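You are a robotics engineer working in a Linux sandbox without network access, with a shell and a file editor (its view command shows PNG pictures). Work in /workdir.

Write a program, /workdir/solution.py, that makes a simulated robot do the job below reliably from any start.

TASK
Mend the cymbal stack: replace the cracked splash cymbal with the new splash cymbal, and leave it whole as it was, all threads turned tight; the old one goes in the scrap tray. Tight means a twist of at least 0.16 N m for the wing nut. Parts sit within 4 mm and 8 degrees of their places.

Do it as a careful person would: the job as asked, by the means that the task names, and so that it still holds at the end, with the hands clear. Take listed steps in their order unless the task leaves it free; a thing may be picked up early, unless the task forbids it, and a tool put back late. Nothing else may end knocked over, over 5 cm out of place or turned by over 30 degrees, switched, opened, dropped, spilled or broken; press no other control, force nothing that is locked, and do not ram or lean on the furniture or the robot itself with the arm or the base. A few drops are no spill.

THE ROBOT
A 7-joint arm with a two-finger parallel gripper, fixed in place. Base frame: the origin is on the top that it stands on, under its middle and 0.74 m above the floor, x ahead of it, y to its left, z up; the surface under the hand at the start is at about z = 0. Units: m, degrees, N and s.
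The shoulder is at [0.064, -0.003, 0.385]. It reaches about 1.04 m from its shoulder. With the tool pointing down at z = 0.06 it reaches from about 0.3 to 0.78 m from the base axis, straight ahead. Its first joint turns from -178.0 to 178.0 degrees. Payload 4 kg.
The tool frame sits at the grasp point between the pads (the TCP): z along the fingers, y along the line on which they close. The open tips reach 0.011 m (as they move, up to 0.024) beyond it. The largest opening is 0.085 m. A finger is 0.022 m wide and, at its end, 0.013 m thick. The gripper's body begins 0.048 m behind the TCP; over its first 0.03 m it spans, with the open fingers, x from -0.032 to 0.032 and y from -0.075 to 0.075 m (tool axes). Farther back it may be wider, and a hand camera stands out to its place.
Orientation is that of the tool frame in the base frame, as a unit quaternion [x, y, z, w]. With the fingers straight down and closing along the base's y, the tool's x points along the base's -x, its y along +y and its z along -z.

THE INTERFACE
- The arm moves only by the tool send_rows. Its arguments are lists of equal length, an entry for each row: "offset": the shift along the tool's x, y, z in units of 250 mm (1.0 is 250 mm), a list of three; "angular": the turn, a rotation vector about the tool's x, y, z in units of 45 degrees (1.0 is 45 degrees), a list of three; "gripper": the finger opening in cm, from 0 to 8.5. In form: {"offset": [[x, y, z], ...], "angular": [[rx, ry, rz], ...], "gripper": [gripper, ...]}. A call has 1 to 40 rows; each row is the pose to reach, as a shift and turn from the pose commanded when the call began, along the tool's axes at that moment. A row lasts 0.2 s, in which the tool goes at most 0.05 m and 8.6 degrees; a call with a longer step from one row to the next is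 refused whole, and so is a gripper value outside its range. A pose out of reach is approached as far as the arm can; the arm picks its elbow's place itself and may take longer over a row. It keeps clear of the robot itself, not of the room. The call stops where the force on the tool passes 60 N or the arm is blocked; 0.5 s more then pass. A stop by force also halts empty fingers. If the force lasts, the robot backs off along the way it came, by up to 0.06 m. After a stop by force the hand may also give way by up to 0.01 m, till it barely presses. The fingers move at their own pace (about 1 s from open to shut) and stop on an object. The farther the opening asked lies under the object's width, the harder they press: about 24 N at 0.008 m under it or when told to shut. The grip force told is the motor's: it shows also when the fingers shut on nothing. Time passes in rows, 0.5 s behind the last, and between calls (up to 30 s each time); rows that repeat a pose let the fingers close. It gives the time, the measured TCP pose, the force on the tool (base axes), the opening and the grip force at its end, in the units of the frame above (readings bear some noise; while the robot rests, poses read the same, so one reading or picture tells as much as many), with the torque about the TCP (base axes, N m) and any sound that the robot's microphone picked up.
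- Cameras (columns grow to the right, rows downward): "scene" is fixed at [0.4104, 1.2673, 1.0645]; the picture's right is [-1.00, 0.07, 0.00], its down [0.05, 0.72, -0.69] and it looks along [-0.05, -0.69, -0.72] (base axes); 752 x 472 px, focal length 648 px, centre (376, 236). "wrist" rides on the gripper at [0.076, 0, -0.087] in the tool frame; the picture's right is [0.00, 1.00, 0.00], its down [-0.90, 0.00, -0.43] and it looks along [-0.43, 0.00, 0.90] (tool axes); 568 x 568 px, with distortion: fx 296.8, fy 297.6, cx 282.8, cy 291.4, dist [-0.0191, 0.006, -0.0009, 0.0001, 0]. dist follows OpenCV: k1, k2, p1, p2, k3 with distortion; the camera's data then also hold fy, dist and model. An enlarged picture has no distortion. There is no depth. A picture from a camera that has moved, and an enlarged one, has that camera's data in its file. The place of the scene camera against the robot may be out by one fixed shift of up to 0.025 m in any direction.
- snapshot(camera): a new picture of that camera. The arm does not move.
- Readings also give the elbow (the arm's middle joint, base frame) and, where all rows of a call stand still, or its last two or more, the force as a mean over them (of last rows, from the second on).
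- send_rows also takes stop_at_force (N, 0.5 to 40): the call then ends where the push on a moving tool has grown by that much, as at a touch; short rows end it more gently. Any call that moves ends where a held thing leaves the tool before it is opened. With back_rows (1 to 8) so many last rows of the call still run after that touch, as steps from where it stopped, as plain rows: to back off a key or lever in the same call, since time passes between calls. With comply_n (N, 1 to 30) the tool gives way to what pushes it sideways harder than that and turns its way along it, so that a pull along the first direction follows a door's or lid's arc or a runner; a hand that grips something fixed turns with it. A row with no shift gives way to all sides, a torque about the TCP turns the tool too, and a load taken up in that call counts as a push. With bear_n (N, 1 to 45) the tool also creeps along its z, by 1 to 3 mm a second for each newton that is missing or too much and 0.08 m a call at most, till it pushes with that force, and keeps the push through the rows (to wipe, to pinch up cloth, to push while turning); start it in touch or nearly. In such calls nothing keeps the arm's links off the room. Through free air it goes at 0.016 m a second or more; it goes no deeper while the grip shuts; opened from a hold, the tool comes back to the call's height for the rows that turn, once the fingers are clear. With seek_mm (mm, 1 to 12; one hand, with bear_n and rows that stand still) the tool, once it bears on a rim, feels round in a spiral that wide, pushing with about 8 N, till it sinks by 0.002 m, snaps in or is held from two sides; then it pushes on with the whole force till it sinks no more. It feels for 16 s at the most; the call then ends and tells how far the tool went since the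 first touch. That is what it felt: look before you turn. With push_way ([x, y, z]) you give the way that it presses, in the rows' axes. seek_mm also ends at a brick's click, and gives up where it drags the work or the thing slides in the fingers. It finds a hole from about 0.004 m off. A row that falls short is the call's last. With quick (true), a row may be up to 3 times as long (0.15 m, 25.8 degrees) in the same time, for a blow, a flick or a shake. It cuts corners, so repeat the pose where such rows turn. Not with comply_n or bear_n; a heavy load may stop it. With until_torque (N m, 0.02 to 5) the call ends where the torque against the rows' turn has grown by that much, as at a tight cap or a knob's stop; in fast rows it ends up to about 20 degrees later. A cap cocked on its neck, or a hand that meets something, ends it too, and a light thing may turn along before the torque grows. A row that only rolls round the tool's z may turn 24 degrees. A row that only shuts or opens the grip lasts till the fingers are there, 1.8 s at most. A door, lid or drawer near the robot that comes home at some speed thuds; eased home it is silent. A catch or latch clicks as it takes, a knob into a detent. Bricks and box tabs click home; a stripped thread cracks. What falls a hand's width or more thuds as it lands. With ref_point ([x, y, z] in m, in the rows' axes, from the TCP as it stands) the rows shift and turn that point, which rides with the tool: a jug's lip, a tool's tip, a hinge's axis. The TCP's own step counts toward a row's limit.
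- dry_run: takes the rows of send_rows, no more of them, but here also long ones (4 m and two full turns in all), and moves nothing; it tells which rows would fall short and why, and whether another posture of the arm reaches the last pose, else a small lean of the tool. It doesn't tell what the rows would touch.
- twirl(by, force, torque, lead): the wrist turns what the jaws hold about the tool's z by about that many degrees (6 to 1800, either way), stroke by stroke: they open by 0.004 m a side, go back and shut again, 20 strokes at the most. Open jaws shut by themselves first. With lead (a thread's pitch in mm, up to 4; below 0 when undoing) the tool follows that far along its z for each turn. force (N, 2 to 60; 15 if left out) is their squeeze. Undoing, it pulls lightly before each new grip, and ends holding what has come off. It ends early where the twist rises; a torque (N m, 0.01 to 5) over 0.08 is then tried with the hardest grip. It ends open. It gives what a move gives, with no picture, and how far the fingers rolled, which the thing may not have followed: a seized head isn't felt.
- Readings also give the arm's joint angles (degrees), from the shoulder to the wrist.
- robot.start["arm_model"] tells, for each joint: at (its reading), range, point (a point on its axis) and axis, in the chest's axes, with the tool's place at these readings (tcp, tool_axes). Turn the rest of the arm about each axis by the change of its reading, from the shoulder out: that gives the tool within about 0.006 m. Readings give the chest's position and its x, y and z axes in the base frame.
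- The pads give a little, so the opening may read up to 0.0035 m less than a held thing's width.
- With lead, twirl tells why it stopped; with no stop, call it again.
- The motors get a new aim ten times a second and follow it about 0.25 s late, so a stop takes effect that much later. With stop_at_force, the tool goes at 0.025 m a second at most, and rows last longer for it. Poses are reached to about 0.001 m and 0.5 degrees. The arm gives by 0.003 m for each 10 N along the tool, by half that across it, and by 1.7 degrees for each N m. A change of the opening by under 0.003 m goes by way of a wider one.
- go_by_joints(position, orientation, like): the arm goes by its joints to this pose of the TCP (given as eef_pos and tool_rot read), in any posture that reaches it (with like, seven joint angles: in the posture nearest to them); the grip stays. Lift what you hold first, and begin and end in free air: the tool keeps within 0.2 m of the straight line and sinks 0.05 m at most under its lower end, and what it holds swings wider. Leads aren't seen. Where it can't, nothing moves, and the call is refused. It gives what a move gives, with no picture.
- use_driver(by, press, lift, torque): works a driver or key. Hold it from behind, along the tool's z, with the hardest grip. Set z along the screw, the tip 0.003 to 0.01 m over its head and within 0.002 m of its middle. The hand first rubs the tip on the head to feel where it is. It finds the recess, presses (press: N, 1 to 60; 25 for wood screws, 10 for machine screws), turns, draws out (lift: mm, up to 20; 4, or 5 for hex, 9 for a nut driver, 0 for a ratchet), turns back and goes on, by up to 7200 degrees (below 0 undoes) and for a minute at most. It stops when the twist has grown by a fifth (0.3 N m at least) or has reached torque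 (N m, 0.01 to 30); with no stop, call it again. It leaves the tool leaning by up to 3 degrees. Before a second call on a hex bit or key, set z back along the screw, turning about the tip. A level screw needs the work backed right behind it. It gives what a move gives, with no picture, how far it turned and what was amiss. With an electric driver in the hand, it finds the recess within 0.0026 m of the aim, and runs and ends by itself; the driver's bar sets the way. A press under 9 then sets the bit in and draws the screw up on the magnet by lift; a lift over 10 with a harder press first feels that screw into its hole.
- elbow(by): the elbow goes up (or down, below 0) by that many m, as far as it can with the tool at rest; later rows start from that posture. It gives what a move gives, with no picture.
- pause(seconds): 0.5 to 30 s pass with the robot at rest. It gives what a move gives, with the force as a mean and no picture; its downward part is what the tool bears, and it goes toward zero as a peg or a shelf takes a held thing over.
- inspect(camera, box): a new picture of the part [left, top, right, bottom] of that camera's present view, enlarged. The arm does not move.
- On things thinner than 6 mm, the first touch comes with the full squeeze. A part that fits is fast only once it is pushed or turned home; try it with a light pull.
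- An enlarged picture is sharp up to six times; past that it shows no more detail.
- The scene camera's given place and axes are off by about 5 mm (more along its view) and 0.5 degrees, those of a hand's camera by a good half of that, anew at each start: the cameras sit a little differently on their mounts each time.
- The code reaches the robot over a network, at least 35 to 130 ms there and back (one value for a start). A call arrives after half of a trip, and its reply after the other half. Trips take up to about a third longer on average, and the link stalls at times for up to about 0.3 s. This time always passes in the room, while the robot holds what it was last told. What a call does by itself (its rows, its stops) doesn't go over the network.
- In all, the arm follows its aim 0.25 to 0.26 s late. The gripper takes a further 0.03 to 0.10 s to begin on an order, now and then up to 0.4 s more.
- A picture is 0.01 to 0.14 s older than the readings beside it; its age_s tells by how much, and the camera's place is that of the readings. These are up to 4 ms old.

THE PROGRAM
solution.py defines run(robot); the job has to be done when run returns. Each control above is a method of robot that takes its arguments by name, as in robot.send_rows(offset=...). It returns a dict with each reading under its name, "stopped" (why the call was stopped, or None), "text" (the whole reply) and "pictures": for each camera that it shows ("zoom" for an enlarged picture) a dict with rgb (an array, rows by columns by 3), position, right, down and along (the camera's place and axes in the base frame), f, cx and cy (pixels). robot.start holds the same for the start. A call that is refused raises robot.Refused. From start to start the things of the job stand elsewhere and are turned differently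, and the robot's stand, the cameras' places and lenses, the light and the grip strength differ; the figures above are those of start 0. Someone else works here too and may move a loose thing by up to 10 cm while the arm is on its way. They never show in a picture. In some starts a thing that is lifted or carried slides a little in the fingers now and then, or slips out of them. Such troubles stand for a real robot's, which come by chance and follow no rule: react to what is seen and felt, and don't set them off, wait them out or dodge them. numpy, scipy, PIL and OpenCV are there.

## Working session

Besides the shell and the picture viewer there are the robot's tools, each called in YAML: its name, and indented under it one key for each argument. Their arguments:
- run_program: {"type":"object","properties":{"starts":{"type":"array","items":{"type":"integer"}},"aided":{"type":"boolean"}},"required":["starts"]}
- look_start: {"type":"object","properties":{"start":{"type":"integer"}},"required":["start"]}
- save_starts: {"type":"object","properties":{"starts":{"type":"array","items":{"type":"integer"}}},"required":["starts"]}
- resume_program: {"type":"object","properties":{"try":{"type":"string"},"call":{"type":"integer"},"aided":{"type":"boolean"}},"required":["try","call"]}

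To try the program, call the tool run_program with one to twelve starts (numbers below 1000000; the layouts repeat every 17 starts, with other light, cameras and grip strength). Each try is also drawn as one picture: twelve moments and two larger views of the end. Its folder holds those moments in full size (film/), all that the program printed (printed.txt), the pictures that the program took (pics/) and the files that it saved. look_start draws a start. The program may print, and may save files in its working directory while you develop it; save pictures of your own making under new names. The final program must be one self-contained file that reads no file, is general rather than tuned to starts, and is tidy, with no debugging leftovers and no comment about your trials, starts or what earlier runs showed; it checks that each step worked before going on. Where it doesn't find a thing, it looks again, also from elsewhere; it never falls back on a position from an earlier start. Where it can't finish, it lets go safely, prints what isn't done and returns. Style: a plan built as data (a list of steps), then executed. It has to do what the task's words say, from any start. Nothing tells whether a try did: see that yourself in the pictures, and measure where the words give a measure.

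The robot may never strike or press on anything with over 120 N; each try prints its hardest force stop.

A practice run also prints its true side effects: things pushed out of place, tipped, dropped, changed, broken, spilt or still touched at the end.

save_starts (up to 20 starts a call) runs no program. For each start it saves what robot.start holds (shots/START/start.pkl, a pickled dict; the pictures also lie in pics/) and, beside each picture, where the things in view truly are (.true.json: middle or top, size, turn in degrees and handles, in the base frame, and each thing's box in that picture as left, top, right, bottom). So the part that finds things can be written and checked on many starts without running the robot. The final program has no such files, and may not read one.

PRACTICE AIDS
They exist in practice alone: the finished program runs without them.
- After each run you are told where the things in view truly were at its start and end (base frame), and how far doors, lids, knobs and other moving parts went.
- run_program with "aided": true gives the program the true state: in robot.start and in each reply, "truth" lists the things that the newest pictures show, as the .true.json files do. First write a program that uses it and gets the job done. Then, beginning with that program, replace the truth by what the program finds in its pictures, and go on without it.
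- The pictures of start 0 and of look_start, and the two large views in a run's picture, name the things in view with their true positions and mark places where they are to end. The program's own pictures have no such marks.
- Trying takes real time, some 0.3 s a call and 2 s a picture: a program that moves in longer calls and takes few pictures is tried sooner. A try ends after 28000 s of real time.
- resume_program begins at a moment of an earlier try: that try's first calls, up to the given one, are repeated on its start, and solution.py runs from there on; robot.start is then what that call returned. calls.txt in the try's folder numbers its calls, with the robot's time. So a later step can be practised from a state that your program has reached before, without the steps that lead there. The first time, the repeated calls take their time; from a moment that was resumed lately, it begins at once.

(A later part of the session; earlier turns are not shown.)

```bash
cd /workdir && ls -la . src dev && wc -l src/*.py && cat src/a_head.py src/b_motion.py
```

```text
.:
total 120
drwxr-xr-x  9 agent agent  4096 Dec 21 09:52 .
drwxr-xr-x 22 root  root   4096 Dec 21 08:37 ..
drwxr-xr-x  2 agent agent  4096 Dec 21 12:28 dev
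drwxr-xr-x  2 agent agent  4096 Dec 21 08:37 pics
drwxr-xr-x 52 agent agent  4096 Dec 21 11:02 runs
drwxr-xr-x 19 agent agent  4096 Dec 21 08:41 shots
-rw-r--r--  1 agent agent 83368 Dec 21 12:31 solution.py
drwxr-xr-x  2 agent agent  4096 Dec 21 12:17 src
drwxr-xr-x  3 agent agent  4096 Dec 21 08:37 start0
drwxr-xr-x  2 agent agent  4096 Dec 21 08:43 v

dev:
total 152
drwxr-xr-x 2 agent agent 4096 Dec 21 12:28 .
drwxr-xr-x 9 agent agent 4096 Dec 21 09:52 ..
-rw-r--r-- 1 agent agent 5639 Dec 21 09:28 base.py
-rwxr-xr-x 1 agent agent  265 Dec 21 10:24 build.sh
-rw-r--r-- 1 agent agent 2081 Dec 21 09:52 collect.py
-rw-r--r-- 1 agent agent 2914 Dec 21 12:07 lib.py
-rw-r--r-- 1 agent agent  622 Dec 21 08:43 mont.py
-rw-r--r-- 1 agent agent 5052 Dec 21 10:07 mounts.pkl
-rw-r--r-- 1 agent agent 2066 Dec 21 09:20 ortho.py
-rw-r--r-- 1 agent agent  664 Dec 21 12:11 pics.py
-rw-r--r-- 1 agent agent 4937 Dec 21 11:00 probe.py
-rw-r--r-- 1 agent agent  988 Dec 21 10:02 t1.py
-rw-r--r-- 1 agent agent 2011 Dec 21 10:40 t10.py
-rw-r--r-- 1 agent agent 2512 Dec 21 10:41 t11.py
-rw-r--r-- 1 agent agent 1944 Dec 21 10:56 t12.py
-rw-r--r-- 1 agent agent 1879 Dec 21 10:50 t13.py
-rw-r--r-- 1 agent agent  948 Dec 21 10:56 t14.py
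-rw-r--r-- 1 agent agent  821 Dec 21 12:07 t15.py
-rw-r--r-- 1 agent agent  740 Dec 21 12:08 t16.py
-rw-r--r-- 1 agent agent 1095 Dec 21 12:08 t17.py
-rw-r--r-- 1 agent agent 3074 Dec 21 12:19 t18.py
-rw-r--r-- 1 agent agent 1471 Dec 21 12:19 t19.py
-rw-r--r-- 1 agent agent  429 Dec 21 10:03 t2.py
-rw-r--r-- 1 agent agent  978 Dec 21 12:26 t20.py
-rw-r--r-- 1 agent agent 1768 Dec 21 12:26 t21.py
-rw-r--r-- 1 agent agent  859 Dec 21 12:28 t22.py
-rw-r--r-- 1 agent agent  838 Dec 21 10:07 t3.py
-rw-r--r-- 1 agent agent  624 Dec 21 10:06 t4.py
-rw-r--r-- 1 agent agent 1039 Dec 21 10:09 t5.py
-rw-r--r-- 1 agent agent  559 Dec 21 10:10 t6.py
-rw-r--r-- 1 agent agent  495 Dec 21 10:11 t7.py
-rw-r--r-- 1 agent agent  628 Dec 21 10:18 t8.py
-rw-r--r-- 1 agent agent 1009 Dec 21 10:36 t9.py
-rw-r--r-- 1 agent agent  449 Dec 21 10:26 t_keys.py
-rwxr-xr-x 1 agent agent  342 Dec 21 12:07 tr.sh

src:
total 96
drwxr-xr-x 2 agent agent  4096 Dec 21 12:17 .
drwxr-xr-x 9 agent agent  4096 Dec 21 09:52 ..
-rw-r--r-- 1 agent agent  3297 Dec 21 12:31 a_head.py
-rw-r--r-- 1 agent agent 16813 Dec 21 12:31 b_motion.py
-rw-r--r-- 1 agent agent  9330 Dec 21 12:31 c_view.py
-rw-r--r-- 1 agent agent  7973 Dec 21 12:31 d_find.py
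-rw-r--r-- 1 agent agent  8153 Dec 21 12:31 e_parts.py
-rw-r--r-- 1 agent agent 32865 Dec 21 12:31 f_job.py
   92 src/a_head.py
  314 src/b_motion.py
  174 src/c_view.py
  160 src/d_find.py
  180 src/e_parts.py
  649 src/f_job.py
 1569 total
"""Mend the cymbal stack: swap the cracked splash for the new one and screw the stack up again.

The nut and the felt are handled from above.  The cymbals are wider than the jaws, so they are
pinched by the rim with the hand on its side; the top felt rides along in the cup of the chime.
Units: m, degrees, N, N m.  Heights of parts are given above the table.
"""
import dataclasses
import itertools
import math
from dataclasses import dataclass

import cv2
import numpy as np
from scipy import ndimage
from scipy.spatial.transform import Rotation

UP = np.array([0.0, 0.0, 1.0])

# The parts.
SPLASH_RADIUS, SPLASH_HEIGHT = 0.076, 0.017
CHIME_RADIUS, CHIME_HEIGHT, CHIME_FOOT = 0.054, 0.020, 0.0205
FELT_RADIUS, FELT_HEIGHT, FELT_BORE = 0.019, 0.012, 0.00525
HUB_RADIUS, HUB_HEIGHT, NUT_BORE = 0.011, 0.016, 0.0045
WING_RADIUS, WING_THICKNESS, NUT_HEIGHT = 0.025, 0.0044, 0.023
SHEET = 0.0015
TRAY_HALF, TRAY_FLOOR, TRAY_RIM = 0.098, 0.004, 0.026
CHART_HEIGHT = 0.28

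# The heights at which their bores begin, and the rod.
HOLDER_SEAT, SPLASH_SEAT, FELT_SEAT, CHIME_SEAT, NUT_SEAT = 0.0805, 0.1075, 0.109, 0.121, 0.136
HOLDER_TOP, THREAD_TOP, ROD_TOP = 0.091, 0.144, 0.150
STAND_TIERS = [(0.06, 0.016), (0.021, SPLASH_SEAT), (0.005, ROD_TOP)]
HOLDER_TIERS = [(0.05, 0.016), (0.019, HOLDER_SEAT), (0.005, HOLDER_TOP)]
THREAD_PITCH = 0.00125
TIGHT = 0.16

# The robot: its hand in tool axes, and its own stand in the base frame.
TIP_REACH = 0.0235
HAND_SPHERES = np.array([
    [0, 0, -0.115, 0.044], [0, 0, -0.075, 0.038], [0, 0.05, -0.055, 0.022], [0, -0.05, -0.055, 0.022],
    [0, 0.038, -0.012, 0.016], [0, -0.038, -0.012, 0.016], [0, 0, 0.008, 0.018],
    [0.08, 0, -0.098, 0.03], [-0.06, 0, -0.11, 0.03], [0.05, 0.02, -0.165, 0.032], [0.05, -0.02, -0.165, 0.032]])
PLATFORM = np.array([[-0.09, -0.11, 0.068], [0.12, 0.218, 0.102]])
POSTS = [(np.array([-0.058, 0.169]), 0.035, 0.07, 2.0), (np.array([-0.058, 0.169]), 0.085, 0.6, 2.0),
         (np.array([0.064, 0.0]), 0.05, 0.07, 0.15), (np.zeros(2), 0.11, -1.0, 0.07)]


class Trouble(Exception):
    """A step did not work out."""


class Slipped(Trouble):
    """The part is no longer in the fingers."""


# ----------------------------------------------------------------------------------------------
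# Geometry

def ahead(heading):
    return np.array([math.cos(math.radians(heading)), math.sin(math.radians(heading)), 0.0])


def heading_of(vector):
    return math.degrees(math.atan2(vector[1], vector[0]))


def at(place, z):
    return np.array([place[0], place[1], z])


def apart(a, b):
    return math.hypot(a[0] - b[0], a[1] - b[1])


def turn(vector):
    return Rotation.from_rotvec(vector, degrees=True).as_matrix()


def facing(heading, pitch=90.0, side=1):
    """Tool axes with the fingers pitched down along a heading, closing in that upright plane."""
    cos, sin = math.cos(math.radians(pitch)), math.sin(math.radians(pitch))
    z = ahead(heading) * cos - UP * sin
    y = side * (ahead(heading) * sin + UP * cos)
    return np.column_stack([np.cross(y, z), y, z])


def outside(*gaps):
    """Signed distance to a prism, from the signed distances along its separate directions."""
    gaps = np.stack(np.broadcast_arrays(*gaps))
    return np.linalg.norm(np.maximum(gaps, 0), axis=0) + np.minimum(gaps.max(0), 0)


# ----------------------------------------------------------------------------------------------
# Kinematics and planning

class Chain:
    """The arm's kinematics, for many postures at once."""

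    def __init__(self, start):
        model, chest = start["arm_model"], np.array(start["chest position"])
        self.zero = np.array(model["at"])
        self.limits = np.array(model["range"])
        self.points = np.array(model["point"]) + chest
        self.hinges = np.array(model["axis"]) / np.linalg.norm(model["axis"], axis=1)[:, None]
        self.tcp = np.array(model["tcp"]) + chest
        self.axes = np.array(model["tool_axes"]).T
        joints, _, tcp, axes = (value[0] for value in self.frames(np.zeros((1, 7))))
        self.shoulder, self.upright = at(joints[0], joints[1, 2]), axes
        self.upper, self.fore, self.hand = np.diff([joints[1, 2], joints[3, 2], joints[5, 2], tcp[2]])

    def frames(self, q):
        """Joint points, joint axes, TCP and tool axes of each posture."""
        rot, shift = np.tile(np.eye(3), (len(q), 1, 1)), np.zeros((len(q), 3))
        joints, hinges = [], []
        for i in range(7):
            joints.append(rot @ self.points[i] + shift)
            hinges.append(rot @ self.hinges[i])
            rot = rot @ turn((q[:, i] - self.zero[i])[:, None] * self.hinges[i])
            shift = joints[-1] - rot @ self.points[i]
        return np.stack(joints, 1), np.stack(hinges, 1), rot @ self.tcp + shift, rot @ self.axes

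    def follow(self, q, places, axes, rounds=4):
        """The nearest postures that reach the poses, and by how much they miss."""
        for _ in range(rounds):
            joints, hinges, tcp, tool = self.frames(q)
            twist = Rotation.from_matrix(axes @ tool.transpose(0, 2, 1)).as_rotvec()
            miss = np.hstack([places - tcp, 0.3 * twist])
            jac = np.concatenate([np.cross(hinges, tcp[:, None] - joints), 0.3 * hinges], axis=2)
            pull = np.linalg.solve(jac.transpose(0, 2, 1) @ jac + 1e-4 * np.eye(6), miss[..., None])
            q = q + np.clip(np.degrees(jac @ pull)[..., 0], -25, 25)
        return q, np.linalg.norm(miss, axis=1)

    def postures(self, places, axes, swivels):
        """Elbow-up postures for the poses, with the elbow swung aside by the given angles."""
        line = places - self.hand * axes[:, :, 2] - self.shoulder
        span = np.linalg.norm(line, axis=1)
        line /= span[:, None]
        span = np.clip(span, 0.15, self.upper + self.fore - 0.005)
        lift = np.arccos((self.upper ** 2 + span ** 2 - self.fore ** 2) / (2 * self.upper * span))
        bend = 180 - np.degrees(np.arccos((self.upper ** 2 + self.fore ** 2 - span ** 2) / (2 * self.upper * self.fore)))
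        hinge = np.cross(UP, line)
        hinge = Rotation.from_rotvec(line * np.radians(swivels)[:, None]).apply(hinge / np.linalg.norm(hinge, axis=1)[:, None])
        upper = Rotation.from_rotvec(-hinge * lift[:, None]).apply(line)
        arm = np.stack([np.cross(hinge, upper), hinge, upper], axis=2)
        wrist = (arm @ turn(bend[:, None] * np.array([0, 1.0, 0]))).transpose(0, 2, 1) @ axes @ self.upright.T
        q = np.column_stack([self.euler(arm) * [1, 1, -1], bend, self.euler(wrist) * [-1, 1, -1]])
        return self.follow(q, places, axes)

    @staticmethod
    def euler(m):
        return np.degrees(np.column_stack([np.arctan2(m[:, 1, 2], m[:, 0, 2]), np.arccos(np.clip(m[:, 2, 2], -1, 1)),
                                           np.arctan2(m[:, 2, 1], -m[:, 2, 0])]))

    def slack(self, q):
        """Degrees left to the nearest joint limit."""
        return np.minimum(q - self.limits[:, 0], self.limits[:, 1] - q).min(axis=1)

    def spheres(self, q, load):
        """Centres and radii of spheres round the links, then round the hand and its load."""
        joints, _, tcp, tool = self.frames(q)
        links = [(1, 3, 0.056, (0.25, 0.45, 0.65, 0.82, 1)), (3, 5, 0.05, (0.2, 0.4, 0.6, 0.8, 1)), (5, 6, 0.045, (0.3, 0.6, 0.9))]
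        centres = [joints[:, a] + k * (joints[:, b] - joints[:, a]) for a, b, _, ks in links for k in ks]
        radii = [radius for _, _, radius, ks in links for _ in ks]
        hand = np.vstack([HAND_SPHERES, load])
        centres = np.concatenate([np.stack(centres, 1), tcp[:, None] + hand[:, :3] @ tool.transpose(0, 2, 1)], axis=1)
        return centres, np.r_[radii, hand[:, 3]], len(radii)


class Room:
    """What the arm must keep clear of, and where the table is free."""

    CELL = 0.005

    def __init__(self):
        self.things = {}
        self.tray = self.wall = None
        self.cells = self.table_margin = self.tall_distance = self.unseen = None

    def chart(self, cells, table, floor, tall):
        """Takes in a map of bare table, open floor and tall things; behind those a wall is taken to run along the table."""
        self.cells = cells
        if tall.any():
            spots = cells[table]
            normal = min((ahead(heading)[:2] for heading in range(180)), key=lambda way: np.ptp(spots @ way))
            normal *= np.sign((cells[tall].mean(0) - spots.mean(0)) @ normal)
            self.wall = normal, (spots @ normal).max()
        self.table_margin = ndimage.distance_transform_edt(table) * self.CELL
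        self.tall_distance = ndimage.distance_transform_edt(~tall) * self.CELL if tall.any() else np.ones(tall.shape)
        self.unseen = ndimage.uniform_filter((~table & ~floor).astype(float), 15)

    def note(self, name, place, tiers):
        """Takes in a round thing as tiers of (radius, top)."""
        self.things[name] = [(np.array(place[:2]), radius, -1.0, top) for radius, top in tiers]

    def lookup(self, grid, points):
        cells = (points[..., :2] - self.cells[0, 0]) / self.CELL
        return ndimage.map_coordinates(grid, [cells[..., 1], cells[..., 0]], order=1, mode="nearest")

    def off_tray(self, points):
        centre, heading = self.tray
        local = np.abs((points[..., :2] - centre) @ turn(UP * heading)[:2, :2]) - TRAY_HALF
        return outside(local[..., 0], local[..., 1])

    def distance(self, points, ignore=()):
        """Distance from each point to the nearest obstacle other than the table."""
        z = points[..., 2]
        gaps = [outside(*np.moveaxis(np.abs(points - PLATFORM.mean(0)) - np.ptp(PLATFORM, axis=0) / 2, -1, 0))]
        for centre, radius, foot, top in sum((tiers for name, tiers in self.things.items() if name not in ignore), POSTS):
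            gaps.append(outside(np.linalg.norm(points[..., :2] - centre, axis=-1) - radius, np.maximum(foot - z, z - top)))
        if self.tray is not None and "tray" not in ignore:
            gaps.append(outside(self.off_tray(points), z - TRAY_RIM))
        if self.tall_distance is not None:
            gaps.append(outside(self.lookup(self.tall_distance, points), z - CHART_HEIGHT))
        if self.wall is not None:
            gaps.append(self.wall[1] - points[..., :2] @ self.wall[0])
        return np.min(gaps, axis=0)


@dataclass
class Station:
    """One way to do a bit of work: the poses that the hand passes, the first one in free air."""
    poses: list
    way: object = None
    cost: float = 0.0
    posture: np.ndarray = None


class Planner:
    """Chooses among stations and finds joint paths between them."""

    SWIVELS = (0, -12, 12, -25, 25, -40, 40)

    def __init__(self, chain, room):
        self.chain, self.room = chain, room
        self.load = np.zeros((0, 4))

    def clearance(self, q, ignore=None):
        """Least gap of each posture; at work (ignore given) the hand may be at the table and the ignored things."""
        centres, radii, links = self.chain.spheres(q, self.load)
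        gaps = np.minimum(self.room.distance(centres), centres[..., 2]) - radii
        if ignore is not None:
            gaps[:, links:] = self.room.distance(centres[:, links:], ignore) - radii[links:]
        return gaps.min(axis=1)

    def rank(self, stations, now, ignore=()):
        """The stations that the arm can work at, each with its best posture, the best first."""
        count = len(self.SWIVELS)
        places = np.repeat([[pose[0] for pose in station.poses] for station in stations], count, axis=0)
        axes = np.repeat([[pose[1] for pose in station.poses] for station in stations], count, axis=0)
        swivels = np.tile(self.SWIVELS, len(stations))
        first, miss = self.chain.postures(places[:, 0], axes[:, 0], swivels)
        q, gap, slack, wrist = first, self.clearance(first), self.chain.slack(first), np.abs(first[:, 5])
        for i in range(1, places.shape[1]):
            swing = Rotation.from_matrix(axes[:, i] @ axes[:, i - 1].transpose(0, 2, 1)).as_rotvec(degrees=True)
            for k in (0.5, 1.0):
                place = places[:, i - 1] + k * (places[:, i] - places[:, i - 1])
                q, off = self.chain.follow(q, place, turn(k * swing) @ axes[:, i - 1])
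                miss, gap = np.maximum(miss, off), np.minimum(gap, self.clearance(q, ignore))
                slack, wrist = np.minimum(slack, self.chain.slack(q)), np.minimum(wrist, np.abs(q[:, 5]))
        cost = (np.repeat([station.cost for station in stations], count) + (np.maximum(0.045 - gap, 0) / 0.02) ** 2
                + (np.maximum(15 - slack, 0) / 8) ** 2 + (np.maximum(25 - wrist, 0) / 12) ** 2
                + (swivels / 35) ** 2 + np.abs(first - now).max(axis=1) / 300)
        if self.room.unseen is not None:
            wrists = places - self.chain.hand * axes[..., 2]
            cost += 2 * (self.room.lookup(self.room.unseen, wrists) * (wrists[..., 2] < 0.3)).max(axis=1)
        cost[(miss > 0.002) | (gap < -0.004) | (slack < 0)] = np.inf
        ranked = []
        for i, station in enumerate(stations):
            best = i * count + np.argmin(cost[i * count:(i + 1) * count])
            if np.isfinite(cost[best]):
                ranked.append(Station(station.poses, station.way, cost[best], first[best]))
        return sorted(ranked, key=lambda station: station.cost)

    def sweep(self, station):
        """Spheres (x, y, z, radius) round all that the arm passes at a station."""
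        q, spheres = station.posture[None], []
        for place, axes in station.poses:
            q = self.chain.follow(q, place[None], axes[None], rounds=8)[0]
            centres, radii, _ = self.chain.spheres(q, self.load)
            spheres.append(np.c_[centres[0], radii])
        return np.vstack(spheres)

    def path(self, start, goal, level=None):
        """Postures that lead from one to the other in the clear; a tool direction given as level stays near upright."""
        ends = np.array([start, goal])
        need = min(0.02, self.clearance(ends).min() - 0.004)
        _, _, places, axes = self.chain.frames(ends)

        def fit(route):
            q = np.vstack([np.linspace(a, b, int(np.abs(a - b).max() / 2) + 2) for a, b in zip(route, route[1:])])
            tipped = level is not None and (self.chain.frames(q)[3] @ level)[:, 2].min() < math.cos(math.radians(28))
            return not tipped and self.chain.slack(np.array(route[1:])).min() >= 0 and self.clearance(q).min() >= need

        routes = [[start, goal]]
        for height in (0.26, 0.32, 0.38, 0.44):
            raised = np.column_stack([places[:, :2], np.maximum(places[:, 2], height)])
            a, b = self.chain.follow(ends, raised, axes, rounds=8)[0]
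            routes += [[start, a, goal], [start, b, goal], [start, a, b, goal]]
        scatter = np.random.default_rng(0).normal(size=(150, 7)) * np.linspace(5, 30, 150)[:, None]
        routes += [[start, via, goal] for via in ends.mean(0) + scatter]
        return next((route[1:] for route in routes if fit(route)), None)


# ----------------------------------------------------------------------------------------------
# Moving

class Arm:
    """Moves in the base frame; place and axes are what was commanded, tcp and tool what is measured."""

    def __init__(self, robot, planner):
        self.robot, self.planner = robot, planner
        self.read(robot.start)
        self.place, self.axes = self.tcp, self.tool
        self.opening = 0.0 if self.squeeze > 5 else min(self.gap, 0.085)

    def read(self, reply):
        self.tcp, self.tool = np.array(reply["eef_pos"]), Rotation.from_quat(reply["tool_rot"]).as_matrix()
        self.force, self.torque = np.array(reply.get("mean force", reply["ft_force"])), np.array(reply["torque"])
        self.gap, self.squeeze = reply["finger_gap"], reply["gripper_force"]
        self.joints = np.array(reply["joint angles"])
        return reply

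    def finish(self, reply, place, axes):
        """Takes in the reply to a move; True where the move ran to its end."""
        self.read(reply)
        why = reply["stopped"] or ""
        short = "out of reach" in reply["text"]
        if "asked" in why and np.allclose(axes, self.axes):
            way = place - self.place
            self.place = self.place + way * np.clip((self.tcp - self.place) @ way / max(way @ way, 1e-9), 0, 1)
        else:
            self.place, self.axes = (self.tcp, self.tool) if why or short else (place, axes)
        if "left the tool" in why:
            raise Slipped("the part left the fingers")
        if why and "asked" not in why:
            raise Trouble(why)
        if short and np.linalg.norm(place - self.tcp) > 0.004 and not why:
            raise Trouble("a pose was out of reach")
        return not why

    def send(self, rows, **options):
        """Runs rows of (place, axes, opening)."""
        for i in range(0, len(rows), 40):
            batch = rows[i:i + 40]
            reply = self.robot.send_rows(
                offset=[(self.axes.T @ (place - self.place) / 0.25).tolist() for place, _, _ in batch],
                angular=[(Rotation.from_matrix(self.axes.T @ axes).as_rotvec(degrees=True) / 45).tolist() for _, axes, _ in batch],
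                gripper=[100 * float(opening) for _, _, opening in batch], **options)
            self.opening = batch[-1][2]
            if not self.finish(reply, *batch[-1][:2]):
                return False
        return True

    def line(self, place, axes=None, opening=None, step=0.03, angle=8.0):
        """Rows from the commanded pose straight to another."""
        axes = self.axes if axes is None else axes
        opening = self.opening if opening is None else opening
        swing = Rotation.from_matrix(self.axes.T @ axes).as_rotvec(degrees=True)
        count = max(1, math.ceil(max(np.linalg.norm(place - self.place) / step, np.linalg.norm(swing) / angle)))
        return [(self.place + k * (place - self.place), self.axes @ turn(k * swing), opening)
                for k in np.arange(1, count + 1) / count]

    def move(self, place, axes=None, opening=None, step=0.03, angle=8.0, rest=0, **options):
        rows = self.line(place, axes, opening, step, angle)
        return self.send(rows + rows[-1:] * rest, **options)

    def shift(self, by, **options):
        return self.move(self.place + by, **options)

    def grip(self, opening):
        self.move(self.place, opening=opening, rest=1)

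    def settle(self, target, point=np.zeros(3), within=0.0005, tries=5):
        """Works the play out of the joints until a point that rides with the tool is at the target."""
        for _ in range(tries):
            miss = target - self.tcp - self.tool @ point
            if np.linalg.norm(miss * [1, 1, 0.5]) < within:
                break
            self.shift(miss * (1.0 if np.linalg.norm(miss) > 0.003 else 0.65))

    def go(self, stations, ignore=(), level=None):
        """Goes to the first pose of the best station that it finds a way to, and returns that station."""
        for station in self.planner.rank(stations, self.joints, ignore)[:6]:
            route = self.planner.path(self.joints, station.posture, level)
            if route is not None:
                self.travel(route, station.poses[0])
                return station
        raise Trouble("no clear way for the arm")

    def travel(self, route, pose):
        legs, last = [], self.joints
        for posture in route:
            count = math.ceil((np.abs(posture - last) / [45, 45, 60, 45, 90, 60, 360]).max() + 1e-6)
            legs += list(np.linspace(last, posture, count + 1)[1:])
            last = posture
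        _, _, places, axes = self.planner.chain.frames(np.array(legs))
        places[-1], axes[-1] = pose
        for posture, place, tool in zip(legs, places, axes):
            try:
                reply = self.robot.go_by_joints(position=place.tolist(), like=posture.tolist(),
                                                orientation=Rotation.from_matrix(tool).as_quat().tolist())
                self.finish(reply, place, tool)
            except self.robot.Refused:
                self.move(place, tool)
```

```bash
cd /workdir && cat src/c_view.py src/d_find.py
```

```text
# ----------------------------------------------------------------------------------------------
# Pictures

def camera_pose(picture):
    axes = np.column_stack([picture[key] for key in ("right", "down", "along")])
    return np.array(picture["position"], float), Rotation.from_matrix(axes).as_matrix()


class View:
    """A picture with its camera, which rides on a mount (place, axes) on the pose (tcp, tool)."""

    def __init__(self, picture, mount, tcp=np.zeros(3), tool=np.eye(3)):
        self.rgb = np.asarray(picture["rgb"], np.float32)
        self.focal = np.array([picture["f"], picture.get("fy", picture["f"])], float)
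        self.centre = np.array([picture["cx"], picture["cy"]], float)
        self.warp = np.array(picture.get("dist", np.zeros(5)), float)
        self.clear = np.pad(np.ones(np.subtract(self.rgb.shape[:2], 4), np.uint8), 2)
        self.tcp, self.tool = tcp, tool
        self.remount(mount)

    def remount(self, mount):
        self.place, self.axes = self.tcp + self.tool @ mount[0], self.tool @ mount[1]

    def project(self, points):
        local = (points - self.place) @ self.axes
        x, y = (np.clip(local[..., i] / np.maximum(local[..., 2], 1e-3), -2, 2) for i in (0, 1))
        k1, k2, p1, p2, k3 = self.warp
        r2 = x * x + y * y
        radial = 1 + r2 * (k1 + r2 * (k2 + r2 * k3))
        bent = [x * radial + 2 * p1 * x * y + p2 * (r2 + 2 * x * x), y * radial + p1 * (r2 + 2 * y * y) + 2 * p2 * x * y]
        return np.stack(bent, axis=-1) * self.focal + self.centre

    def scale(self, points):
        """Pixels per metre at the points."""
        return self.focal[0] / np.maximum((points - self.place) @ self.axes[:, 2], 0.01)

    def hide(self, points):
        """Leaves out what a convex body covers."""
        cv2.fillConvexPoly(self.clear, cv2.convexHull(np.round(self.project(points)).astype(np.int32)), 0)

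    def hull(self, points, count):
        """The outline of the convex body round the points, as seen from here."""
        order = cv2.convexHull(self.project(points).astype(np.float32), returnPoints=False)[:, 0]
        corners = points[np.r_[order, order[0]]]
        along = np.r_[0, np.cumsum(np.linalg.norm(np.diff(corners, axis=0), axis=1))]
        return np.column_stack([np.interp(np.linspace(0, along[-1], count, endpoint=False), along, line) for line in corners.T])

    def hide_hand(self, gap, margin=0.0015):
        """Leaves out the palm, and the pad, heel and link of each finger."""
        half, tip = gap / 2, TIP_REACH - 0.013 * (gap / 0.085) ** 3
        bodies = [[(0.036, 0.0, 0.1, -0.064), (0.036, 0.0, 0.1, -0.08)],
                  [(0.011, half, half + 0.008, tip), (0.011, half, half + 0.014, tip - 0.04)],
                  [(0.0135, half, half + 0.04, tip - 0.034), (0.0135, half + 0.03 + 0.3 * half, 0.1, -0.07)],
                  [(0.0195, half, half + 0.02, tip - 0.04), (0.0195, 0.004 + 0.25 * half, 0.035 + half, -0.075)]]
        for side, body in itertools.product((1, -1), bodies):
            corners = [(sign * (x + margin), side * y, z + margin) for x, inner, outer, z in body
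                       for sign in (1, -1) for y in (inner - margin, outer + margin)]
            self.hide(self.tcp + np.array(corners) @ self.tool.T)

    def sample(self, pixels, image=None):
        """Colours at a table of pixels, and whether each is in plain view."""
        u, v = pixels[..., 0].astype(np.float32), pixels[..., 1].astype(np.float32)
        colours = cv2.remap(self.rgb if image is None else image, u, v, cv2.INTER_LINEAR, borderMode=cv2.BORDER_REPLICATE)
        return colours, cv2.remap(self.clear, u, v, cv2.INTER_NEAREST) > 0

    def overhead(self, cells, z):
        """The picture as seen from straight above, true to scale at that height."""
        return self.sample(self.project(np.dstack([cells, np.full(cells.shape[:2], z)])))

    def edges(self, outline, reach):
        """The strongest edge across each point of a closed outline, within reach: pixel, normal and strength."""
        pixels, scale = self.project(outline), self.scale(outline)
        along = np.roll(pixels, -1, axis=0) - np.roll(pixels, 1, axis=0)
        along /= np.linalg.norm(along, axis=1)[:, None] + 1e-9
        normals = along[:, ::-1] * [1, -1]
        normals *= np.sign(((pixels - pixels.mean(0)) * normals).sum())
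        span = max(reach * np.median(scale), 2.0)
        steps = np.arange(-span - 2, span + 2.1, 0.5)
        probes = pixels[:, None] + steps[:, None] * normals[:, None]
        strips = [self.sample(probes + k * along[:, None]) for k in (-1.5, 0, 1.5)]
        colours = ndimage.gaussian_filter1d(np.mean([strip[0] for strip in strips], axis=0), 1.6, axis=1, order=1)
        slope = 2 * np.linalg.norm(colours, axis=2) * strips[1][1]
        peaks = (slope[:, 1:-1] >= slope[:, :-2]) & (slope[:, 1:-1] > slope[:, 2:]) & (np.abs(steps[1:-1]) <= span)
        rating = np.sqrt(slope[:, 1:-1]) * peaks * (1 - 0.4 * (steps[1:-1] / (span + 2)) ** 2)
        rows, best = np.arange(len(pixels)), rating.argmax(axis=1) + 1
        before, peak, after = (slope[rows, best + k] for k in (-1, 0, 1))
        offset = steps[best] + 0.25 * (after - before) / np.maximum(2 * peak - before - after, 1e-6) * (rating.max(axis=1) > 0)
        strength = peak * (rating.max(axis=1) > 0) * (before * after > 0)
        return pixels + offset[:, None] * normals, normals, strength, strips[1][1][:, len(steps) // 2]


def grid(centre, half, cell):
    steps = np.arange(-half, half + cell / 2, cell)
    return np.dstack(np.meshgrid(centre[0] + steps, centre[1] + steps))


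def circle(centre, radius, axes=np.eye(3), count=120):
    angles = np.linspace(0, 2 * np.pi, count, endpoint=False)
    return centre + radius * np.column_stack([np.cos(angles), np.sin(angles)]) @ axes[:, :2].T


def tint(colours):
    """Hue in degrees (red is 0), saturation and brightness."""
    hsv = cv2.cvtColor(np.ascontiguousarray(colours, np.float32) / 255, cv2.COLOR_RGB2HSV)
    return (hsv[..., 0] + 90) % 360 - 90, hsv[..., 1], hsv[..., 2]


def painted(colours, paint):
    """Where the colours are those of a paint: a range of hue, and a least saturation."""
    hue, saturation, brightness = tint(colours)
    return (hue > paint[0]) & (hue < paint[1]) & (saturation > paint[2]) & (brightness > 0.1)


def grain(colours, clear):
    """The direction across the edge in each cell, as a doubled angle; its size is near 1 on a plain edge."""
    down, right = np.gradient(cv2.GaussianBlur(np.sqrt(colours), (0, 0), 0.8), axis=(0, 1))
    slope = right + 1j * down
    return (slope ** 2).sum(2) / ((np.abs(slope) ** 2).sum(2) + 0.25 ** 2) * clear


def offsets(reach, cell):
    return grid((0, 0), (math.ceil(reach / cell) + 1) * cell, cell) @ [1, 1j]


def band(distance, low, high, cell):
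    return np.clip(np.minimum(distance - low, high - distance) / cell + 0.5, 0, 1)


def ring_pattern(radius, cell):
    spots = offsets(radius + cell, cell)
    return band(np.abs(spots), radius - cell, radius + cell, cell) * np.exp(2j * np.angle(spots))


def wing_pattern(heading, cell):
    way = np.exp(1j * math.radians(heading))
    spots = offsets(WING_RADIUS, cell) / way
    return (-way ** 2 * band(np.abs(spots.real), HUB_RADIUS + 0.002, WING_RADIUS - 0.001, cell)
            * band(np.abs(spots.imag), WING_THICKNESS / 2 - cell, WING_THICKNESS / 2 + cell, cell))


def match(field, pattern):
    """For each cell, how well the pattern round it agrees with the field (1 is fully)."""
    pattern = pattern / np.abs(pattern).sum()
    return sum(cv2.filter2D(part(field).astype(np.float32), -1, part(pattern).astype(np.float32), borderType=cv2.BORDER_CONSTANT)
               for part in (np.real, np.imag))


def fit_outlines(outlines, guess, spread, reaches, noise=0.0003):
    """Fits outlines to the edges in their pictures.

    outlines(values) lists (view, points, swell); guess and spread tell what is known of the values beforehand.
    Gives the values, their uncertainty, and for each outline the share of it that lies on an edge.
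    """
    values = np.array(guess, float)
    for reach in reaches:
        found = [view.edges(points, reach) for view, points, _ in outlines(values)]

        def gaps(trial):
            return [((view.project(points) - pixels) * normals).sum(1) / view.scale(points) + swell
                    for (view, points, swell), (pixels, normals, _, _) in zip(outlines(trial), found)]

        weights = np.concatenate([np.clip((strength - 1.5) / 6, 0, 1) for _, _, strength, _ in found])
        width = max(reach / 4, noise)
        for _ in range(4):
            miss = np.concatenate(gaps(values))
            jac = np.column_stack([np.concatenate(gaps(values + 0.01 * step)) - miss for step in np.diag(spread)]) / 0.01
            trust = weights / (1 + (miss / width) ** 2) ** 2 / (3 * width) ** 2
            information = jac.T @ (jac * trust[:, None]) + np.eye(len(values))
            values = values - spread * np.linalg.solve(information, jac.T @ (trust * miss) + (values - guess) / spread)
    shares = [((np.abs(gap) < 2 * noise) & (strength > 3) & seen).sum() / max(seen.sum(), 0.3 * len(seen))
              for gap, (_, _, strength, seen) in zip(gaps(values), found)]
    return values, spread * np.sqrt(np.diag(np.linalg.inv(information))), shares


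# ----------------------------------------------------------------------------------------------
# Finding things

RED, GOLD, BRONZE, BLUE = (-25, 14, 0.28), (28, 62, 0.5), (15, 45, 0.3), (205, 245, 0.35)


@dataclass
class Sighting:
    place: np.ndarray
    score: float
    heading: float = 0.0


@dataclass(frozen=True)
class Round:
    """A round thing seen from above: its edges (radius, height), and a ring (inner, outer, height) of its paint."""
    rims: tuple
    cell: float
    paint: tuple = None
    patch: tuple = None

    def scores(self, view, cells, base):
        """For each cell, how likely the thing stands there at that height, and how it would be turned."""
        score = np.mean([match(grain(*view.overhead(cells, base + z)), ring_pattern(radius, self.cell))
                         for radius, z in self.rims], axis=0)
        if self.paint:
            inner, outer, z = self.patch
            colours, clear = view.overhead(cells, base + z)
            share = match(painted(colours, self.paint) & clear, band(np.abs(offsets(outer, self.cell)), inner, outer, self.cell))
            score *= np.clip(0.3 + share / 0.4, 0, 1)
        return score, np.zeros_like(score)

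    def spot(self, view, near, half, base=0.0, taken=()):
        """The best place for the thing within a square, away from the taken (place, radius)."""
        cells = grid(near, half + max(max(self.rims)[0], WING_RADIUS) + 3 * self.cell, self.cell)
        score, heading = self.scores(view, cells, base)
        score[np.abs(cells - near[:2]).max(axis=2) > half] = 0
        for place, radius in taken:
            score[np.linalg.norm(cells - place[:2], axis=2) < radius] = 0
        best = np.unravel_index(score.argmax(), score.shape)
        return Sighting(at(cells[best], base), float(score[best]), float(heading[best]))

    def refine(self, view, place):
        """The place to a fraction of a millimetre."""
        def outlines(values):
            return [(view, circle(at(values, place[2] + z), radius), values[2]) for radius, z in self.rims]
        values = fit_outlines(outlines, [*place[:2], 0], np.array([0.003, 0.003, 0.0003]), (0.002, 0.0012, 0.0008))[0]
        return at(values, place[2])


class Winged(Round):
    """A round thing with two wings."""

    def scores(self, view, cells, base):
        field = grain(*view.overhead(cells, base + NUT_HEIGHT - 0.002))
        headings = np.arange(0, 180, 6)
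        wings = np.array([match(field, wing_pattern(heading, self.cell)) for heading in headings])
        return 0.6 * super().scores(view, cells, base)[0] + 0.4 * wings.max(axis=0), headings[wings.argmax(axis=0)]


SPLASH_RIM = 2 * SHEET - SPLASH_HEIGHT
NEW_LOOK = Round(((SPLASH_RADIUS, SPLASH_RIM),), 0.002, GOLD, (0.025, 0.07, -0.01))
OLD_LOOK = Round(((SPLASH_RADIUS, SPLASH_RIM),), 0.002, BRONZE, (0.025, 0.07, -0.01))
FELT_LOOK = Round(((FELT_RADIUS, FELT_HEIGHT), (FELT_BORE, FELT_HEIGHT)), 0.001, RED, (0.007, 0.017, FELT_HEIGHT))
SEATED_FELT_LOOK = dataclasses.replace(FELT_LOOK, rims=FELT_LOOK.rims[:1])
CHIME_LOOK = Round(((CHIME_RADIUS, CHIME_HEIGHT),), 0.001)
NUT_LOOK = Winged(((HUB_RADIUS, HUB_HEIGHT), (NUT_BORE, HUB_HEIGHT)), 0.0007)
STACK_LOOK = Round(((CHIME_RADIUS, CHIME_SEAT + CHIME_HEIGHT), (SPLASH_RADIUS, SPLASH_SEAT + SPLASH_RIM)), 0.002,
                   RED, (0.011, 0.02, NUT_SEAT))


def calibrate(views, mount, place):
    """The hand camera's mount and the axis of the stack, from pictures of the stack taken all round it."""
    def shifted(values):
        return mount[0] + values[:3], turn(values[3:6]) @ mount[1]

    def outlines(values):
        for view in views:
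            view.remount(shifted(values))
        return [(view, circle(at(values[6 + 3 * i:], z), radius), values[8 + 3 * i])
                for view in views for i, (radius, z) in enumerate(STACK_LOOK.rims)]

    seen = np.concatenate([STACK_LOOK.spot(view, place, 0.024).place[:2] for view in views])
    rough = np.linalg.lstsq(np.vstack([np.c_[np.eye(2), -view.tool[:2, :2]] for view in views]), seen, rcond=None)[0]
    guess = np.r_[rough[2:], np.zeros(4), rough[:2], 0, rough[:2], 0]
    spread = np.r_[[0.0035] * 3, [0.35] * 3, [0.005, 0.005, 0.0002] * 2]
    values, _, shares = fit_outlines(outlines, guess, spread, (0.005, 0.003, 0.002, 0.001, 0.0006), 0.00015)
    return shifted(values), at((values[6:8] + values[9:11]) / 2, 0.0), np.mean(shares)


def disc(radius):
    return cv2.getStructuringElement(cv2.MORPH_ELLIPSE, (2 * radius + 1,) * 2)


def reshaped(mask, operation, radius):
    return cv2.morphologyEx(mask.astype(np.uint8), operation, disc(radius)) > 0


def regions(mask, least):
    labels, count = ndimage.label(mask)
    return [labels == i + 1 for i in np.flatnonzero(np.bincount(labels.ravel(), minlength=count + 1)[1:] >= least)]


def map_table(views, stack):
    """Cells round the stack, and for each: bare table, open floor, or covered by the printed chart that stands there."""
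    cells = grid(stack, 0.75, Room.CELL)
    around = np.abs(np.linalg.norm(cells - stack[:2], axis=2) - 0.14) < 0.04
    table, floor, chart = np.zeros((3, *around.shape), bool)
    for view in views:
        colours, clear = view.overhead(cells, 0.0)
        tone = np.log(cv2.GaussianBlur(colours, (0, 0), 0.7) + 6)
        shades = np.dstack([tone[..., :2] - tone[..., 1:], tone[..., 1]])
        sample = shades[around & clear][::5]
        if len(sample) < 100:
            continue
        alike = np.linalg.norm(sample[:, None, :2] - sample[:, :2], axis=2) < 0.04
        shades -= np.median(sample[alike[alike.sum(1).argmax()]], axis=0)
        warmth, slope = shades[..., :2].sum(2), np.hypot(*np.gradient(shades[..., 2]))
        plain = clear & (np.linalg.norm(shades[..., :2], axis=2) < 0.1) & (slope < 0.07)
        for region in regions(reshaped(plain, cv2.MORPH_OPEN, 1), 100):
            if (region & around).sum() > 40:
                table |= region
        floor |= reshaped(clear & (warmth > 0.4), cv2.MORPH_OPEN, 2)
        pale = clear & (warmth > 0.1) & (warmth < 0.42) & (shades[..., 2] > -0.15)
        for region in regions(reshaped(pale, cv2.MORPH_OPEN, 1), 200):
            board = ndimage.binary_fill_holes(reshaped(region, cv2.MORPH_CLOSE, 3))
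            inside = reshaped(board, cv2.MORPH_ERODE, 3)
            if inside.sum() > 300 and (slope[inside] > 0.1).mean() > 0.1:
                chart |= board
    chart = reshaped(chart, cv2.MORPH_CLOSE, 14) & ~reshaped(table, cv2.MORPH_OPEN, 6)
    return cells, table & ~chart, floor, chart


def spot_tray(views, near, half=0.6):
    """The middle and heading of the tray, and the share of it that is seen blue."""
    cell = 0.003
    cells = grid(near, half, cell)
    blue, other = np.zeros((2, *cells.shape[:2]), bool)
    for view in views:
        colours, clear = view.overhead(cells, TRAY_RIM)
        paint = painted(colours, BLUE) & painted(view.overhead(cells, TRAY_FLOOR)[0], BLUE)
        blue |= clear & paint
        other |= clear & ~paint & ~behind_platform(view, np.dstack([cells, np.full(cells.shape[:2], TRAY_RIM)]))
    evidence = np.where(blue & ~other, 1, np.where(other & ~blue, -1, 0)).astype(np.float32)
    best = (0.0, np.array(near[:2]), 0.0)
    for heading in range(0, 90, 3):
        spots = offsets(1.45 * TRAY_HALF, cell) * np.exp(-1j * math.radians(heading))
        score = match(evidence, 1.0 * (np.maximum(np.abs(spots.real), np.abs(spots.imag)) < TRAY_HALF))
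        if score.max() > best[0]:
            best = (float(score.max()), cells[score > score.max() - 0.004].mean(0), heading)
    return Sighting(at(best[1], 0.0), best[0], best[2])


def behind_platform(view, points):
    """Where the robot's own platform is in the line of sight."""
    k = (PLATFORM[1, 2] - points[..., 2:]) / (view.place[2] - points[..., 2:])
    crossing = (points + k * (view.place - points))[..., :2]
    return ((crossing > PLATFORM[0, :2] - 0.015) & (crossing < PLATFORM[1, :2] + 0.015)).all(axis=-1)
```

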